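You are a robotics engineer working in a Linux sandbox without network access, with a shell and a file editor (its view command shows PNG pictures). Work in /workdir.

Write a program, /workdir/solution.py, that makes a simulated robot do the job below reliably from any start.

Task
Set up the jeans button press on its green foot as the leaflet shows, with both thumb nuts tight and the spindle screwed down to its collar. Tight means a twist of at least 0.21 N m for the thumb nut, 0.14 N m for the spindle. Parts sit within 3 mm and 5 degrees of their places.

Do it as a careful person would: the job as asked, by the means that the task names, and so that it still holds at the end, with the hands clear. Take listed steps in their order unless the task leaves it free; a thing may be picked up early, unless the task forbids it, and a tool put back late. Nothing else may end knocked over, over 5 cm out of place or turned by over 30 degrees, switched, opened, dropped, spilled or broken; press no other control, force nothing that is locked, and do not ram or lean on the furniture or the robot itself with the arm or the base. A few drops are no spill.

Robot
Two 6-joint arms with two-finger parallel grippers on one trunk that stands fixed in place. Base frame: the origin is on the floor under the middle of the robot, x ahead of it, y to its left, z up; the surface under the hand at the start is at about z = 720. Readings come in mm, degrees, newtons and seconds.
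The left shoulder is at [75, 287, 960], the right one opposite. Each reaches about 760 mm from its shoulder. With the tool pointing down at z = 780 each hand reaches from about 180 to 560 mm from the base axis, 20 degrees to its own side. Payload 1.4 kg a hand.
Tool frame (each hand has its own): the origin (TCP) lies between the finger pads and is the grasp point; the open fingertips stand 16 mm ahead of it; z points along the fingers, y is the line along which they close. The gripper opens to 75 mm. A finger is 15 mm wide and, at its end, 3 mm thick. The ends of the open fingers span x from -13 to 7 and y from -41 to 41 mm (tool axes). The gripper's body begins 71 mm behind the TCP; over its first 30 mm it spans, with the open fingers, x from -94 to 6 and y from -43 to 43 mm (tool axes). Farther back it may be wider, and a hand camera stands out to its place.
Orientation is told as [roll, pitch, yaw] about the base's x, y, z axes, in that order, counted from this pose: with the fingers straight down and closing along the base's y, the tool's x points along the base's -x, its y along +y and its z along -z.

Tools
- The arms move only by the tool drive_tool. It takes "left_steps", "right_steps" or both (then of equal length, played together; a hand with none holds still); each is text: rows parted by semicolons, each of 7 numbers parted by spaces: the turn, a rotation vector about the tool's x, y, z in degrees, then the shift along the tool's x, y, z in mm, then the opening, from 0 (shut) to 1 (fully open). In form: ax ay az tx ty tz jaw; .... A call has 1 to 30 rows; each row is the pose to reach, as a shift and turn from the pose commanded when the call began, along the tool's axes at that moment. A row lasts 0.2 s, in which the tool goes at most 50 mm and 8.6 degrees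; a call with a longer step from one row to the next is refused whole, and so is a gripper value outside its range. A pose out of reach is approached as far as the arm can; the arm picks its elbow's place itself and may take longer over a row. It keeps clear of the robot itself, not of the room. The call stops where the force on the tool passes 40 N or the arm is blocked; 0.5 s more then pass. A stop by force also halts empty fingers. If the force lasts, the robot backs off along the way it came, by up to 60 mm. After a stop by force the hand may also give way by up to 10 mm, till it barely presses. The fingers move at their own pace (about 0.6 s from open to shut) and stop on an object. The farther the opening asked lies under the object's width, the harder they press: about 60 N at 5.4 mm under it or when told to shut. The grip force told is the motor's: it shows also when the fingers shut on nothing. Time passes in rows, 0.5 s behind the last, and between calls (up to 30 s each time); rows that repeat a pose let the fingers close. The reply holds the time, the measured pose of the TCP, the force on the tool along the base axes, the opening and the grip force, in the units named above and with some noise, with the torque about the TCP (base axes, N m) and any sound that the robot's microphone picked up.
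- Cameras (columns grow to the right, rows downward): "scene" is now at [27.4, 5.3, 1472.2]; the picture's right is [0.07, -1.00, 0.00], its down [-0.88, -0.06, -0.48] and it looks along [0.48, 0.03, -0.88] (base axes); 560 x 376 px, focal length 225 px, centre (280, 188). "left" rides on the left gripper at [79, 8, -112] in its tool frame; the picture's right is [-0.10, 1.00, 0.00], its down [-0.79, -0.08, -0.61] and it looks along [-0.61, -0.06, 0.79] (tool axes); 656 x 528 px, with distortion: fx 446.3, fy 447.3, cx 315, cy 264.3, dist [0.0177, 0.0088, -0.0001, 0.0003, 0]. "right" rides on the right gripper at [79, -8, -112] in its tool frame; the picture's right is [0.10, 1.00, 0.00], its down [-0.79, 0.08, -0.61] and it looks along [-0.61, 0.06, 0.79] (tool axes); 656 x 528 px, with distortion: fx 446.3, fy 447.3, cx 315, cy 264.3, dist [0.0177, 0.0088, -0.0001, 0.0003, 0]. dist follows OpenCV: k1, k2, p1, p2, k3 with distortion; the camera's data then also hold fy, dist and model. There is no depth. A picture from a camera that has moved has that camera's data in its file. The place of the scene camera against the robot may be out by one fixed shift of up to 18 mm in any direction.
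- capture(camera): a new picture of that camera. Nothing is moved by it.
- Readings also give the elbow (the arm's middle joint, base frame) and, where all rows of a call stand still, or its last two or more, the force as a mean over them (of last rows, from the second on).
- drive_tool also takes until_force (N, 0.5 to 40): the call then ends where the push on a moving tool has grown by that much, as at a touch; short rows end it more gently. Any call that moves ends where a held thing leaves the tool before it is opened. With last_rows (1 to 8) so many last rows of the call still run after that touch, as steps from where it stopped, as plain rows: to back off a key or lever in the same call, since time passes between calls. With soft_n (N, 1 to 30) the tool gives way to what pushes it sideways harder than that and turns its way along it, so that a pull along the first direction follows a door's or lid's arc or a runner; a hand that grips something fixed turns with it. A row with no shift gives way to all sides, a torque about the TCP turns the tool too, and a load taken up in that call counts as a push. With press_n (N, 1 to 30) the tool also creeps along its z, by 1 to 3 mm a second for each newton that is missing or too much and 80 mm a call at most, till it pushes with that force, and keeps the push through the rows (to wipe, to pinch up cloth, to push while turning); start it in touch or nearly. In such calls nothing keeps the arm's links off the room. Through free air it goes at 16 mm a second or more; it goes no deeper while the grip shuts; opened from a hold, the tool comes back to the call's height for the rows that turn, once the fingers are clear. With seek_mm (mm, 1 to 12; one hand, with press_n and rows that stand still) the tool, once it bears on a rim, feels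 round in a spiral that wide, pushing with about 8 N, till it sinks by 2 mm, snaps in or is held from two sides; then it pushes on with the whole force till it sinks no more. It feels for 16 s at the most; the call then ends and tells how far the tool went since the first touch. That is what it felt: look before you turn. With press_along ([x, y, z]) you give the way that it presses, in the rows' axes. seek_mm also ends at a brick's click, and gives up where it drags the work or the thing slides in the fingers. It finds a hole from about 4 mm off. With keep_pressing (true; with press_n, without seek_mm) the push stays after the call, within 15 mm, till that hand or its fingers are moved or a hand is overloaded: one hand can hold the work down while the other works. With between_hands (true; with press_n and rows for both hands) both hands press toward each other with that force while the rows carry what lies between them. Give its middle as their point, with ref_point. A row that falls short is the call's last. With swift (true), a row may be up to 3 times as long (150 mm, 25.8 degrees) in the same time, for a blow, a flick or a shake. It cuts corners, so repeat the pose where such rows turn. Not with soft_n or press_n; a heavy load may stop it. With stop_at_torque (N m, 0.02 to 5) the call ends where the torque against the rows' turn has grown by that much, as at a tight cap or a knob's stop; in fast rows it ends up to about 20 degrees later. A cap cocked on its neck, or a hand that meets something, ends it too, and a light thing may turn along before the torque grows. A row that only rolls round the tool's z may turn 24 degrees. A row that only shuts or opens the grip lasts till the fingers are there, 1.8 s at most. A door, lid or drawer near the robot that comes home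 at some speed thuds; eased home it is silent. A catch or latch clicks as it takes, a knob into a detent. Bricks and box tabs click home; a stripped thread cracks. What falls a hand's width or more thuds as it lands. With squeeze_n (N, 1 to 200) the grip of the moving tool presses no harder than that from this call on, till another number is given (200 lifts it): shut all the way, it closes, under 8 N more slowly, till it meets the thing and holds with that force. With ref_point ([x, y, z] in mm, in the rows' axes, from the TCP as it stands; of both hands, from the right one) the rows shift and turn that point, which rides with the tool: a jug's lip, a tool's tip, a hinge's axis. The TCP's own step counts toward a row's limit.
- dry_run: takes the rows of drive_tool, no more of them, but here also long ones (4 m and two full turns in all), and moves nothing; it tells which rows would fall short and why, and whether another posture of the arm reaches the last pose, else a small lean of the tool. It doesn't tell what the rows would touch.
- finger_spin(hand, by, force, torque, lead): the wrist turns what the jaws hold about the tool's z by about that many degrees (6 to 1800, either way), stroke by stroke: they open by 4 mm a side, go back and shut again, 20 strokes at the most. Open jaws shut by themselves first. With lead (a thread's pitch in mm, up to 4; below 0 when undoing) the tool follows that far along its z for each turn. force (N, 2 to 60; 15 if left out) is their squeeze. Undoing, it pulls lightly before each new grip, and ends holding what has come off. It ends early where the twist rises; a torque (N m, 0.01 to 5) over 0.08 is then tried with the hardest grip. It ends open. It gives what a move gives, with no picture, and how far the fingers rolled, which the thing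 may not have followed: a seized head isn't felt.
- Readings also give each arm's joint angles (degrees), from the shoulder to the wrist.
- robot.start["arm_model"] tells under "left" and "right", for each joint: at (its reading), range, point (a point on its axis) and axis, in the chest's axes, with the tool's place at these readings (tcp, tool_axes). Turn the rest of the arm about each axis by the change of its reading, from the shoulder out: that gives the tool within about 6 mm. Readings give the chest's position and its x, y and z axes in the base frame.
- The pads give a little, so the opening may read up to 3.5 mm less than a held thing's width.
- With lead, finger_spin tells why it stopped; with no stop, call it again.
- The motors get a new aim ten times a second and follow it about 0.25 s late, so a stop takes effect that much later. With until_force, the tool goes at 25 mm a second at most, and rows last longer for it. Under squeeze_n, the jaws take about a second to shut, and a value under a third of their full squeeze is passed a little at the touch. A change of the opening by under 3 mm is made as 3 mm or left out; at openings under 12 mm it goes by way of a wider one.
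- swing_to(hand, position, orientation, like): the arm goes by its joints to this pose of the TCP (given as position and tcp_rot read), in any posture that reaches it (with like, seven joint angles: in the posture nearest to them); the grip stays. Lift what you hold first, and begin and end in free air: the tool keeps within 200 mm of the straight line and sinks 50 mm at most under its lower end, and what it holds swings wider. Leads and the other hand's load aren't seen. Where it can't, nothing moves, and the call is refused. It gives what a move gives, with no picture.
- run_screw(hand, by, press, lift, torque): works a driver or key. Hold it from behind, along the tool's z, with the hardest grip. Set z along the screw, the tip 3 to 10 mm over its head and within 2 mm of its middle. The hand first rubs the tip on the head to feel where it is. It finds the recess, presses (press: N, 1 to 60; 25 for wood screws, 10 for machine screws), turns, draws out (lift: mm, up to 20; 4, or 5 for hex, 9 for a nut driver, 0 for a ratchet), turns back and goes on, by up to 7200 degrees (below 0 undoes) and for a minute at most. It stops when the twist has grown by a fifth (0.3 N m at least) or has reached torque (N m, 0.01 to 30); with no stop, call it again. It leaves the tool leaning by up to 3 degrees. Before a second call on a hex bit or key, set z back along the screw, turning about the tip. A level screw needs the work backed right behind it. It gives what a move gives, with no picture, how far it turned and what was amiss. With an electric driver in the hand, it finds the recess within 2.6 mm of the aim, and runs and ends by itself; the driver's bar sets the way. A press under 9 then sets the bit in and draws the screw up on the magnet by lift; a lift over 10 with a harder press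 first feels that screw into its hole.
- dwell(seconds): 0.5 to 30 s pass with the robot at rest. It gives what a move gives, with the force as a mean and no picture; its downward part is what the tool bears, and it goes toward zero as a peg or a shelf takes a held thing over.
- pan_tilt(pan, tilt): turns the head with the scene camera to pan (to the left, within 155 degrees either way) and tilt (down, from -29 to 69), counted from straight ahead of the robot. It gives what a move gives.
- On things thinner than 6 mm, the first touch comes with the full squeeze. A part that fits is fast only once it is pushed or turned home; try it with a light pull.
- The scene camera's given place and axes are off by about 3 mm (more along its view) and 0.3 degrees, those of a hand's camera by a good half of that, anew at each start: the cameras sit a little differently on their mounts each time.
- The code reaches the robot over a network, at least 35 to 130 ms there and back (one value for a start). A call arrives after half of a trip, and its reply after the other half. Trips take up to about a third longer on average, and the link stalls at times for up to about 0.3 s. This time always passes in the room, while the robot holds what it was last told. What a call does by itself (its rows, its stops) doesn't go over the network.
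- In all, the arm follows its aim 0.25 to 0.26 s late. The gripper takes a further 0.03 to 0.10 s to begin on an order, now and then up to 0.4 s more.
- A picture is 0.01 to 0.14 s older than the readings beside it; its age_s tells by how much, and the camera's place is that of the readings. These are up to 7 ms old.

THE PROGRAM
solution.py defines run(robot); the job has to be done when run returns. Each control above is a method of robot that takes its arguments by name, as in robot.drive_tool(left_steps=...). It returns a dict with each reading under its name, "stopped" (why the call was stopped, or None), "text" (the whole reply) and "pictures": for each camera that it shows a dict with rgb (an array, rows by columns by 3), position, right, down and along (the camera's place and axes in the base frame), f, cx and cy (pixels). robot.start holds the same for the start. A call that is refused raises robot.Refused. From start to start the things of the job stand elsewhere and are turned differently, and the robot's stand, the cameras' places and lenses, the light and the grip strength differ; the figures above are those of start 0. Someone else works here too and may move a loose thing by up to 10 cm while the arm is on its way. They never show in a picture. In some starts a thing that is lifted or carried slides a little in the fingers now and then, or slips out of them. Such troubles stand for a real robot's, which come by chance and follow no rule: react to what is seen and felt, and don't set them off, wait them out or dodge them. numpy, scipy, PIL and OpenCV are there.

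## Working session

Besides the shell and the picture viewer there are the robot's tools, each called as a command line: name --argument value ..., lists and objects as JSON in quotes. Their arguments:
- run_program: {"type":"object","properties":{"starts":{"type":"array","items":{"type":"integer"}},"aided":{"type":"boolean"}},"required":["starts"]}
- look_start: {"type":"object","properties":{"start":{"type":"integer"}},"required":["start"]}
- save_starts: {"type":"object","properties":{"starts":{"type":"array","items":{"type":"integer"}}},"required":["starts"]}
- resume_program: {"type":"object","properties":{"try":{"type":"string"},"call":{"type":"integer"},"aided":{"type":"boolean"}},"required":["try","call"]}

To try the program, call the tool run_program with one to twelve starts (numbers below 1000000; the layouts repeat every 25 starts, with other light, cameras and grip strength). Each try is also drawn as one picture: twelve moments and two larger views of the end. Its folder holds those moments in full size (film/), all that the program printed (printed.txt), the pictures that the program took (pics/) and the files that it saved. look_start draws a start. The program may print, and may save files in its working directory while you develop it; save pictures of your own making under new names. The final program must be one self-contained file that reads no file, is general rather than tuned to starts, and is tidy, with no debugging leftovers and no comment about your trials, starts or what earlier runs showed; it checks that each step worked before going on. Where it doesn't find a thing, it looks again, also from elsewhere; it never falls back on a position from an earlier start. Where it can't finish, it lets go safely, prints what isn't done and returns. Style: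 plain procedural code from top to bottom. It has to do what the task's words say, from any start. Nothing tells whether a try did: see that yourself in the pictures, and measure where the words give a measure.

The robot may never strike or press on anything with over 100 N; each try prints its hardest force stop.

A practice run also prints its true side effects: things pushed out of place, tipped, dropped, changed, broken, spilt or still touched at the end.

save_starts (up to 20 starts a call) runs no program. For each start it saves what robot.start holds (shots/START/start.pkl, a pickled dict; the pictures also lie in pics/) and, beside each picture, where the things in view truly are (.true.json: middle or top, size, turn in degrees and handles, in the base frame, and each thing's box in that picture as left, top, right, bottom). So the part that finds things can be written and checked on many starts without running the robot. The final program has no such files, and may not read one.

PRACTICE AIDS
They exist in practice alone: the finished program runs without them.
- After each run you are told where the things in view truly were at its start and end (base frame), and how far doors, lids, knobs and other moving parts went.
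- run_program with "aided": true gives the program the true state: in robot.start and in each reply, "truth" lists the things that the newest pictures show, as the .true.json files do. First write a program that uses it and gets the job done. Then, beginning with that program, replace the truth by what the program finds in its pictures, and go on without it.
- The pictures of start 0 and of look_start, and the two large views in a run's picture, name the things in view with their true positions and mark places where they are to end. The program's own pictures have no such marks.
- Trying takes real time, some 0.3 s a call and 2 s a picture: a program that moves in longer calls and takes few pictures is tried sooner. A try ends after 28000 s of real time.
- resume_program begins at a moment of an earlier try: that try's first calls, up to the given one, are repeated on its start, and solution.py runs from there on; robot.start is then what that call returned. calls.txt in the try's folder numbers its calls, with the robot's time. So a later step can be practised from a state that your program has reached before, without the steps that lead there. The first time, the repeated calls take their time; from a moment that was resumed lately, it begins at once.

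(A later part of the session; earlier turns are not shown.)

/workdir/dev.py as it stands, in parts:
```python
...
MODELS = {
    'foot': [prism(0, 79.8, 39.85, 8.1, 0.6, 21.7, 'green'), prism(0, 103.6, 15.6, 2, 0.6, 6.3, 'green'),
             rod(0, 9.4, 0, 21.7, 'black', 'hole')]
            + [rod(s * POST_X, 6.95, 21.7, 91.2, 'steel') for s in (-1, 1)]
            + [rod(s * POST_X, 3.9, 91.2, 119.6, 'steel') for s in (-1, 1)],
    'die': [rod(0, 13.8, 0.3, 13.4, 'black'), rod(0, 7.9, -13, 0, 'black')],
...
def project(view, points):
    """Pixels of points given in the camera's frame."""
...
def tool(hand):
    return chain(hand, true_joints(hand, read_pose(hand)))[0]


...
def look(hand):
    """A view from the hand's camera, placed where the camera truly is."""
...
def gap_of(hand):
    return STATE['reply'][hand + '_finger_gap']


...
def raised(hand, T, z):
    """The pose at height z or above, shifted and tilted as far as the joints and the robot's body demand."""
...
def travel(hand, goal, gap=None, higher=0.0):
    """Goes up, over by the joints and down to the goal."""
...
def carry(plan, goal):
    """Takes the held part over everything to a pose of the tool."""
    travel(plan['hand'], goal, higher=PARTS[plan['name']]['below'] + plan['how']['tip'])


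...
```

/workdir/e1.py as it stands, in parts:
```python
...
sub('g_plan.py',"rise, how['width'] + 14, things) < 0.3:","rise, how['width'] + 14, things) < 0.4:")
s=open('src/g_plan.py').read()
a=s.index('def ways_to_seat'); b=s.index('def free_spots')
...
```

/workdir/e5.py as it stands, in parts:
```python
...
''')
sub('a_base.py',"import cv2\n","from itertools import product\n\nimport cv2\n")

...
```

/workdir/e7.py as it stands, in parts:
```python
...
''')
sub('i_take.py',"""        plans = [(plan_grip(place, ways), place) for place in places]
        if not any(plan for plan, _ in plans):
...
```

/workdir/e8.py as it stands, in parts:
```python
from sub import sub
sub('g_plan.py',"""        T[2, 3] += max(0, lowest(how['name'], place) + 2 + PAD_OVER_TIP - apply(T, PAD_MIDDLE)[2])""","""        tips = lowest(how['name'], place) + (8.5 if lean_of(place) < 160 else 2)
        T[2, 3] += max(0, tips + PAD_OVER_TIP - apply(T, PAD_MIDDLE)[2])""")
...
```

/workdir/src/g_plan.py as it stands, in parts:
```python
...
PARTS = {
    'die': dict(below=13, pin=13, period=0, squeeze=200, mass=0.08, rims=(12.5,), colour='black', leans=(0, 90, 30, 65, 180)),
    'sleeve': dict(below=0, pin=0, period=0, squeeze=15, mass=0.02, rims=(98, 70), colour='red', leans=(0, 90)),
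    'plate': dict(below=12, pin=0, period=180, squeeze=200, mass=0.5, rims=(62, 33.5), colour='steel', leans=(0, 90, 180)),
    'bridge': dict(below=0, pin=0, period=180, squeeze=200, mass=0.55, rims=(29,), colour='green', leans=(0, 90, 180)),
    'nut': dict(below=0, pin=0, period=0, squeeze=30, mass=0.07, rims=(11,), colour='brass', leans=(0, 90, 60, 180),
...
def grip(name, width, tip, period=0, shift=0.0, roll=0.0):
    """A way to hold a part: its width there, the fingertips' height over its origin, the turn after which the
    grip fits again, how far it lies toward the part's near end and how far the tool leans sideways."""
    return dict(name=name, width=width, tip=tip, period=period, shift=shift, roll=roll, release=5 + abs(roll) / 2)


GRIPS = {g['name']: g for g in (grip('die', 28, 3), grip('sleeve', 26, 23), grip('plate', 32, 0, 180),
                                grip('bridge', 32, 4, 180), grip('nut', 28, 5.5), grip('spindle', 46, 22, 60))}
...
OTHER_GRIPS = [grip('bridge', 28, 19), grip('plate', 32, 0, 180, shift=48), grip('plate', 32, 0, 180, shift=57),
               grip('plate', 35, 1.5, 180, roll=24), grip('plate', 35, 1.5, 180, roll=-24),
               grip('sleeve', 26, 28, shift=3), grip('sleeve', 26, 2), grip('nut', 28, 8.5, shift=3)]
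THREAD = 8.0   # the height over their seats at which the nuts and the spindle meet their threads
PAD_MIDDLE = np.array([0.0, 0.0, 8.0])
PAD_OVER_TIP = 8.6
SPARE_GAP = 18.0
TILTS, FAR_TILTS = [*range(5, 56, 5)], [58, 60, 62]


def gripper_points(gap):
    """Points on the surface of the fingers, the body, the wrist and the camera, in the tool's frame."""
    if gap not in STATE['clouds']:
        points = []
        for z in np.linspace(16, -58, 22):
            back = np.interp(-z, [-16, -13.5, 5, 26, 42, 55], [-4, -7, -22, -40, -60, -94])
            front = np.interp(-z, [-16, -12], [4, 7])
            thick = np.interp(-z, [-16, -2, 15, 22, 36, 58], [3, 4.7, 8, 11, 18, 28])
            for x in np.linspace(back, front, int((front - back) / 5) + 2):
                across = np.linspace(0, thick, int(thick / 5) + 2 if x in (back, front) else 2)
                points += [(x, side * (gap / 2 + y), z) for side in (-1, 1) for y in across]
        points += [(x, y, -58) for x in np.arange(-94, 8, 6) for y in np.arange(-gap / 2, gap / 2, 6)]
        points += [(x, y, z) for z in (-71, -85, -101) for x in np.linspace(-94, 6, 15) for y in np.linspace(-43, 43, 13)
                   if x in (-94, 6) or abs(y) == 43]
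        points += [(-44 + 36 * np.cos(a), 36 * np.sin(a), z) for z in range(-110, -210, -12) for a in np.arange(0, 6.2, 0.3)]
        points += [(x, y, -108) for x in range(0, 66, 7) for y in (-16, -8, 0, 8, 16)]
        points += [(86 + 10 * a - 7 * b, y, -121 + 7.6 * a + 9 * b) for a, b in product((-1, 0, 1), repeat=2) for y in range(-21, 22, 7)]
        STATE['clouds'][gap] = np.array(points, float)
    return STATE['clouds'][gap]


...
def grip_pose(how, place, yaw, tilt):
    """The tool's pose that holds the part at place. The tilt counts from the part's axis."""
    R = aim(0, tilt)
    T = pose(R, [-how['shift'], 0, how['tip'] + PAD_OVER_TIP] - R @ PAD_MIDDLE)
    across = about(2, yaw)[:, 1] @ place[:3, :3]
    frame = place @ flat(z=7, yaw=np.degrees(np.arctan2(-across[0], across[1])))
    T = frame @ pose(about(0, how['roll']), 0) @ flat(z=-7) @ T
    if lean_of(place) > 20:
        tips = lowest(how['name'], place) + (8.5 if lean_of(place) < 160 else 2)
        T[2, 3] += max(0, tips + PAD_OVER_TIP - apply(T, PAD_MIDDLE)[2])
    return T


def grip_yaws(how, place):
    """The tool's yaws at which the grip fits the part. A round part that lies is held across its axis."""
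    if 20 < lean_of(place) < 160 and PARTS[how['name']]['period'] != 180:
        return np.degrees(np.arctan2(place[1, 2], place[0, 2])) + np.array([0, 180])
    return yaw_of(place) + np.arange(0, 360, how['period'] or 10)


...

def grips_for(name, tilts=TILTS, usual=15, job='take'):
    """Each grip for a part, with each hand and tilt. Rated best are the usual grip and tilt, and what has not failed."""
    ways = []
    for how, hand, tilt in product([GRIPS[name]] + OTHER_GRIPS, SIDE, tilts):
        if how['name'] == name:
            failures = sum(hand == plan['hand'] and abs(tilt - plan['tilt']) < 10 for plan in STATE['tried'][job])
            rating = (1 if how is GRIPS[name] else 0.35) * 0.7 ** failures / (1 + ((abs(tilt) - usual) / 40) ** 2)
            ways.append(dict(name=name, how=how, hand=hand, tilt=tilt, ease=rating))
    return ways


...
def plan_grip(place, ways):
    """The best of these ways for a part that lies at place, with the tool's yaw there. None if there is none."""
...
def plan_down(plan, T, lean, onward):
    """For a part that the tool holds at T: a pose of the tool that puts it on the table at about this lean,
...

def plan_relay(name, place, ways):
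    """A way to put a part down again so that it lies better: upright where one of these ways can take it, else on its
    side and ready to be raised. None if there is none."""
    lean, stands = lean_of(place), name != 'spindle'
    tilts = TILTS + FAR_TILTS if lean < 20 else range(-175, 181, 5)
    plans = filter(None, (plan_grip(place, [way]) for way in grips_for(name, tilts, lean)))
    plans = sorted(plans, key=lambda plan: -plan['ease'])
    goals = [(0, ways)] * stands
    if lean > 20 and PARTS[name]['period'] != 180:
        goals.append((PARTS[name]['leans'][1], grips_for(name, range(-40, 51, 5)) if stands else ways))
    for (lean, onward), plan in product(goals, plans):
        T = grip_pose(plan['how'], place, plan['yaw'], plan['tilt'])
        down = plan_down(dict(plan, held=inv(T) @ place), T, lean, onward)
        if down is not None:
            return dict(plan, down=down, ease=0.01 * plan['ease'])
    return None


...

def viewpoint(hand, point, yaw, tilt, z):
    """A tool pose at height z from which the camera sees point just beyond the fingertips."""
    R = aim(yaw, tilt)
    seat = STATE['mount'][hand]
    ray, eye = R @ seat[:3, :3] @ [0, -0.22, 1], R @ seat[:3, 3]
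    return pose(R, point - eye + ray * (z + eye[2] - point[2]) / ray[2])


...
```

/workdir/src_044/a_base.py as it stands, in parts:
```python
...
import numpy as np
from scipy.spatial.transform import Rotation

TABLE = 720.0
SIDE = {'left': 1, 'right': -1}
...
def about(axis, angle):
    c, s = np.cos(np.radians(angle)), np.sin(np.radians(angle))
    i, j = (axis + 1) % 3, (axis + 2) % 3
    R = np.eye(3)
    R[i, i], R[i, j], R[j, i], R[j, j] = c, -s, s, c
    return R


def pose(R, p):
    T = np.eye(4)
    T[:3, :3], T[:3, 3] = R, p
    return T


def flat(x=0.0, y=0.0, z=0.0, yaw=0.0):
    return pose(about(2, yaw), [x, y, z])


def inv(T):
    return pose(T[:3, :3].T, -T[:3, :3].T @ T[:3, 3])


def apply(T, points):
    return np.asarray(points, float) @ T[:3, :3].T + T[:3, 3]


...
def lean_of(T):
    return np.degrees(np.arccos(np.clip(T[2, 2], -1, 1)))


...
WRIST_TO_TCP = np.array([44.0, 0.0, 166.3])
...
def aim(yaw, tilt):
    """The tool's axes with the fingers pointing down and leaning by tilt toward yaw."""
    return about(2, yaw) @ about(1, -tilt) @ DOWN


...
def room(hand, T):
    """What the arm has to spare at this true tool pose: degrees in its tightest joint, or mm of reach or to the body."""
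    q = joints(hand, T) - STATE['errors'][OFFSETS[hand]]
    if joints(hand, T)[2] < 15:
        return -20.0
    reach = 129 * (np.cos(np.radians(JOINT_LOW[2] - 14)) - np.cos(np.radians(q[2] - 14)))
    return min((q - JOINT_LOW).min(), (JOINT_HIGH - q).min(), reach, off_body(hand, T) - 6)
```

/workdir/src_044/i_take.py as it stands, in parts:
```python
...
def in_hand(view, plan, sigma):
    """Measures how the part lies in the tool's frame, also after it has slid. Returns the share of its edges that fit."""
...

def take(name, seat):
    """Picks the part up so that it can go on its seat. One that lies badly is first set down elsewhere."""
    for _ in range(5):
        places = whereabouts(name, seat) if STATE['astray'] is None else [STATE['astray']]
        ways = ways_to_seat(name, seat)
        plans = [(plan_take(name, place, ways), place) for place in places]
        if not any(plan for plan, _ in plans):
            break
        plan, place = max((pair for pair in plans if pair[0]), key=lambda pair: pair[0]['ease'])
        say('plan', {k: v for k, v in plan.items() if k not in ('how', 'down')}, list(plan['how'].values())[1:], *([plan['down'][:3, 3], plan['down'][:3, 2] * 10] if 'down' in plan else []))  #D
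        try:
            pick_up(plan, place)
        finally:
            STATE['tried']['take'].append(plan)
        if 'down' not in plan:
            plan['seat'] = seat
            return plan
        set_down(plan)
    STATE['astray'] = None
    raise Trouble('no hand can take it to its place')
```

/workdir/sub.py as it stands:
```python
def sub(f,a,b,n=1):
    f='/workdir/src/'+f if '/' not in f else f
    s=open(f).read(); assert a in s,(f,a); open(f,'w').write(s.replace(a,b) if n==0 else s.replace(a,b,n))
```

View /workdir/runs/046_start2/film.png

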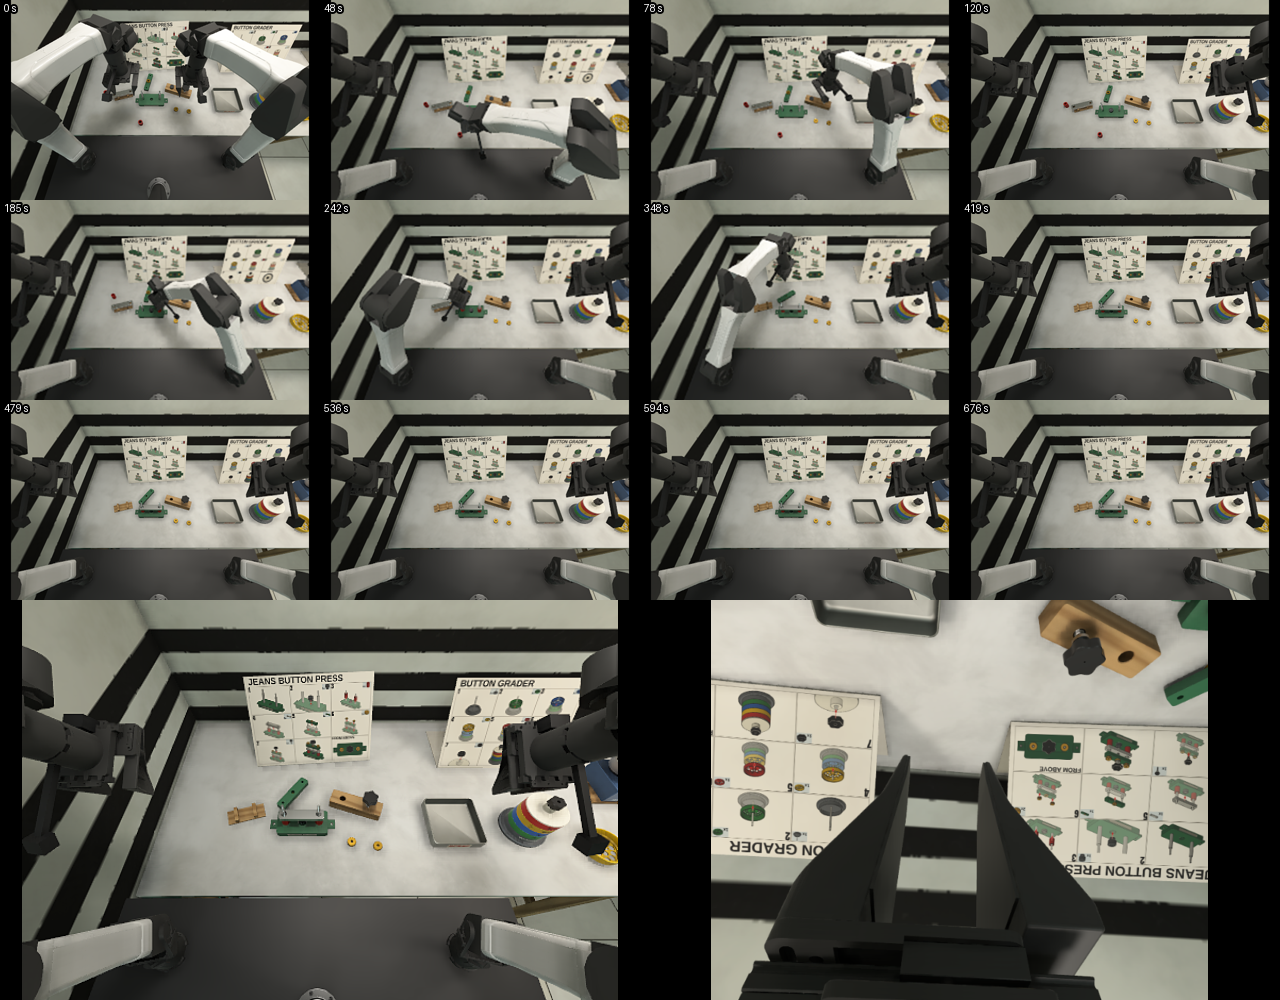

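```bash
cd /workdir; cp -r src src_046; grep -n "plan {'name': 'plate'" -A9 runs/046_start24/debug.txt | cut -c1-170; cat > e9.py <<'E'
from sub import sub
sub('a_base.py',"from scipy.spatial.transform import Rotation","from scipy.spatial import KDTree\nfrom scipy.spatial.transform import Rotation")
sub('g_plan.py',"colour='steel', leans=(0, 90, 180))","colour='steel', leans=(0, 60, 90, 180))")
sub('g_plan.py','''THREAD = 8.0''','''# With these a long part is taken that lies on its back or its side.
TURNING_GRIPS = [grip(name, width, tip, 180, shift, roll) for shift in (45, -45) for name, width, tip, roll in (
    ('plate', 32, 2, 180), ('plate', 14, 9, 90), ('plate', 14, 9, -90),
    ('bridge', 32, 4, 180), ('bridge', 18, 11, 90), ('bridge', 18, 11, -90))]
THREAD = 8.0''')
sub('g_plan.py','''    R = aim(0, tilt)
    T = pose(R, [-how['shift'], 0, how['tip'] + PAD_OVER_TIP] - R @ PAD_MIDDLE)
    across = about(2, yaw)[:, 1] @ place[:3, :3]
    frame = place @ flat(z=7, yaw=np.degrees(np.arctan2(-across[0], across[1])))
    T = frame @ pose(about(0, how['roll']), 0) @ flat(z=-7) @ T
''','''    R, middle = aim(0, tilt), np.mean(MODELS[how['name']][0]['z'])
    T = pose(R, [-how['shift'], 0, how['tip'] + PAD_OVER_TIP - middle] - R @ PAD_MIDDLE)
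    along, across = about(2, yaw).T[:2] @ place[:3, :3]
    turned = 180 * (along[0] < 0) if how['period'] == 180 else np.degrees(np.arctan2(-across[0], across[1]))
    T = place @ flat(z=middle, yaw=turned) @ pose(about(0, how['roll']), 0) @ T
''')
sub('g_plan.py','''    if 20 < lean_of(place) < 160 and PARTS[how['name']]['period'] != 180:
        return np.degrees(np.arctan2(place[1, 2], place[0, 2])) + np.array([0, 180])
''','''    if how['period'] == 180 or (20 < lean_of(place) < 160 and not is_long(how['name'])):
        x, y, _ = place[:3, 0 if is_long(how['name']) else 2]
        return np.degrees(np.arctan2(y, x)) + np.array([0, 180])
''')
sub('g_plan.py','''def gripper_points(gap):''','''def is_long(name):
    return PARTS[name]['period'] == 180


def gripper_points(gap):''')
sub('g_plan.py',"def grips_for(name, tilts=TILTS, usual=15, job='take'):","def grips_for(name, tilts=TILTS, usual=15, job='take', grips=(*GRIPS.values(), *OTHER_GRIPS)):")
sub('g_plan.py',"product([GRIPS[name]] + OTHER_GRIPS, SIDE, tilts)","product(grips, SIDE, tilts)")
s=open('src/g_plan.py').read()
a=s.index('def plan_relay'); b=s.index('def viewpoint')
s=s[:a]+'''def usable(place, ways):
    """Those of the ways that can take a part at place, the best first."""
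    return sorted(filter(None, (plan_grip(place, [way]) for way in ways)), key=lambda plan: -plan['ease'])


def plan_relay(place, ways, goals):
    """One of the ways, with a pose that puts the part down again for the first goal that can be met.
    A goal is a lean and the onward ways. None if there is none."""
    for (lean, onward), plan in product(goals, usable(place, ways)):
        T = grip_pose(plan['how'], place, plan['yaw'], plan['tilt'])
        down = plan_down(dict(plan, held=inv(T) @ place), T, lean, onward)
        if down is not None:
            return dict(plan, down=down, ease=0.01 * plan['ease'])
    return None


def hands_apart(A, B, gaps):
    """The least distance between two grippers with these poses and openings."""
    return KDTree(apply(A, gripper_points(gaps[0]))).query(apply(B, gripper_points(gaps[1])))[0].min()


def plan_meeting(plan, held, ways):
    """One of the ways in which the other hand can take the held part over, with the part's pose in the air."""
    for way, yaw in product(sorted(ways, key=lambda way: -way['ease']), (0, 180)):
        giver, taker = inv(held), grip_pose(way['how'], flat(), yaw, way['tilt'])
        gaps = [round(p['how']['width'] + SPARE_GAP) for p in (plan, way)]
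        if way['hand'] == plan['hand'] or way['how']['roll'] or any(
                hands_apart(giver @ flat(z=-a), taker @ flat(z=-b), gaps) < 7 for a, b in ((0, 0), (0, 30), (30, 0), (0, 70), (70, 0))):
            continue

        def spare(place):
            hands = [(plan['hand'], place @ giver), (way['hand'], place @ taker)]
            return min(min(room(hand, T), room(hand, T @ flat(z=-70)), SIDE[hand] * apply(T, -WRIST_TO_TCP)[1] - 60) for hand, T in hands)

        place = max((pose(about(2, a) @ about(0, b), MEETING) for a in range(0, 360, 30) for b in range(0, 360, 30)), key=spare)
        if spare(place) > 12:
            return dict(way, held=inv(taker), meeting=place)
    return None


def plan_turn_over(name, place, ways):
    """A way to take a long part that lies on its back or side, and to pass it to the other hand the right way up."""
    grips = grips_for(name, grips=TURNING_GRIPS)
    givers = [giver for giver in grips if any(way['hand'] != giver['hand'] for way in ways)]
    for plan in usable(place, givers)[:12]:
        taker = plan_meeting(plan, inv(grip_pose(plan['how'], place, plan['yaw'], plan['tilt'])) @ place, ways)
        if taker:
            return dict(plan, taker=taker)
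    return plan_relay(place, grips, [(lean_of(place), givers)])


def plan_take(name, place, ways):
    """The best way to take a part at place. One that lies badly is first put down upright where one of the ways can
    take it, or else on its side and ready to be raised."""
    lean, stands = lean_of(place), name != 'spindle'
    if lean > 45 and is_long(name):
        return plan_turn_over(name, place, ways)
    direct = plan_grip(place, ways) if lean < 45 or not stands else None
    if direct or lean < 20 or is_long(name):
        return direct or plan_relay(place, grips_for(name, TILTS + FAR_TILTS), [(0, ways)] * stands)
    lying = (PARTS[name]['leans'][1], grips_for(name, range(-40, 51, 5)) if stands else ways)
    return plan_relay(place, grips_for(name, range(-175, 181, 5), lean), [(0, ways)] * stands + [lying])


'''+s[b:]
s=s.replace("SPARE_GAP = 18.0\n","SPARE_GAP = 18.0\nMEETING = np.array([400.0, 0.0, TABLE + 270])\n")
open('src/g_plan.py','w').write(s)
sub('i_take.py','''def take(name, seat):''','''def hand_over(plan):
    """Passes the held part to the other hand, which takes the weight bit by bit. Returns that hand's plan."""
    giver, taker, name = plan['hand'], plan['taker']['hand'], plan['name']
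    onward = plan['taker']
    carry(plan, onward['meeting'] @ inv(plan['held']))
    in_hand(look(giver), plan, 2)
    place = tool(giver) @ plan['held']
    travel(taker, place @ inv(onward['held']) @ flat(z=-70), onward['how']['width'] + SPARE_GAP)
    for back in (30, 0):
        view = look(taker)
        cover = np.zeros_like(view['hidden'])
        for pixel in project(view, apply(inv(view['camera']) @ tool(giver), gripper_points(round(gap_of(giver))))):
            cv2.circle(cover, tuple(np.clip(pixel, -99, 999).astype(int).tolist()), 12, 1, -1)
        ...
''')
E
echo
```

```text
122:[235 335] plan {'name': 'plate', 'hand': 'right', 'tilt': 50, 'ease': 0.11, 'seat_yaw': 45.64, 'yaw': 9.0} [32, 0, 180, 57, 0.0, 5.0]
123-[239 342]   near 0.85 [(0.8, 356), (0.8, 357)] [749.6 -47.7 718.9] [-1.6  2.9 -1.1  0.   0.2 -0.3]
124-[239 342]   near 0.77 [(0.6, 153), (0.91, 231)] [749.6 -47.7 740.9] [-0.1  0.  -0.1  0.   0.1  0.1]
125-[242 345]   near 0.81 [(0.75, 239), (0.75, 240)] [750.6 -47.6 716.3] [ 0.9 -0.1 -2.6  0.1 -0.  -0.3]
126-[242 345]   near 0.83 [(0.54, 116), (0.91, 196)] [750.9 -47.6 738.2] [ 0.3  0.  -0.1 -0.  -0.   0. ]
127-[245 350]     down 1 [ 0.8 -0.4  0.8] 0.43
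128-[246 351]   gripped 32.0 52.9 [-1.7  0.1 -0.   0.2 -0.4 -0.1]
129-[249 354]   in hand plate 0.81 138 [ 0.9  1.  -0.3 -0.1  0.1  0.3] y 1.0
130-[252 362]   in hand plate 0.83 143 [ 0.1 -0.1 -0.4  0.2  0.1 -0. ] y 0.8
131-[252 362]   press 0.83 198 [-0.9  0.9 -1.2  0.2  0.1 -0.1]
```

```bash
cd /workdir; ls; wc -l src/*
```

```text
build.py
cal.py
dev.py
e1.py
e2.py
e3.py
e4.py
e5.py
e6.py
e7.py
e8.py
e9.py
footfits.pkl
geo.py
geo2.py
geo3.py
kin.py
lib0.py
old
parts.py
pics
runs
shots
show.py
solution.py
src
src_039
src_041
src_042
src_044
src_046
st.py
start0
sub.py
t_any.py
t_any2.py
t_any3.py
t_body.py
t_body2.py
t_die.py
t_die2.py
t_down.py
t_drop.py
t_far.py
t_map.py
t_map2.py
t_off.py
t_plan.py
t_plan2.py
t_reach.py
t_scene.py
t_wide.py
tq.py
tr.py
tr2.py
v
vis.py
x1.py
x10.py
x11.py
x12.py
x15.py
x16.py
x18.py
x3.py
x4.py
x5.py
x6.py
x7.py
x8.py
x9.py
zoom.py
   155 src/a_base.py
    99 src/b_models.py
   305 src/c_vision.py
    81 src/d_survey.py
    90 src/e_calib.py
   191 src/f_motion.py
   263 src/g_plan.py
   217 src/h_find.py
   138 src/i_take.py
   235 src/j_put.py
   131 src/k_screw.py
   105 src/l_run.py
    49 src/z_debug.py
  2059 total
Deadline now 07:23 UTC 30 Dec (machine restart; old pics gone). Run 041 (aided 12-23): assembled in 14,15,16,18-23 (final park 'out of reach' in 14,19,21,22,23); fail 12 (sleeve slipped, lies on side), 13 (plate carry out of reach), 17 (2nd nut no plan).
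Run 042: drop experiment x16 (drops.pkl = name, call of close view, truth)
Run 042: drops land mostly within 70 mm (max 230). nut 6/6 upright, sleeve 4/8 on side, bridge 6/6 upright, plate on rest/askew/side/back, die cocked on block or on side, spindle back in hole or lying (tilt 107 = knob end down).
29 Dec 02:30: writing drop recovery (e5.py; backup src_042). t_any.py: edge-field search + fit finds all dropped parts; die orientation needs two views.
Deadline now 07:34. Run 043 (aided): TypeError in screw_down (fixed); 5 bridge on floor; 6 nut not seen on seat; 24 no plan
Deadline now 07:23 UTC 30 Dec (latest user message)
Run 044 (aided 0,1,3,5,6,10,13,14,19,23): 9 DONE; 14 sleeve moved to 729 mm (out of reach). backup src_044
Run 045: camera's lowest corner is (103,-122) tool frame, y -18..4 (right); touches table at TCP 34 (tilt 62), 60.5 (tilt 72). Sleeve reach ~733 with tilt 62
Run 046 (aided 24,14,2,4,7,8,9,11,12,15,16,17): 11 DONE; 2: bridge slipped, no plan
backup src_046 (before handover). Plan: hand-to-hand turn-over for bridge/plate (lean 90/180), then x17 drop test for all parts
```

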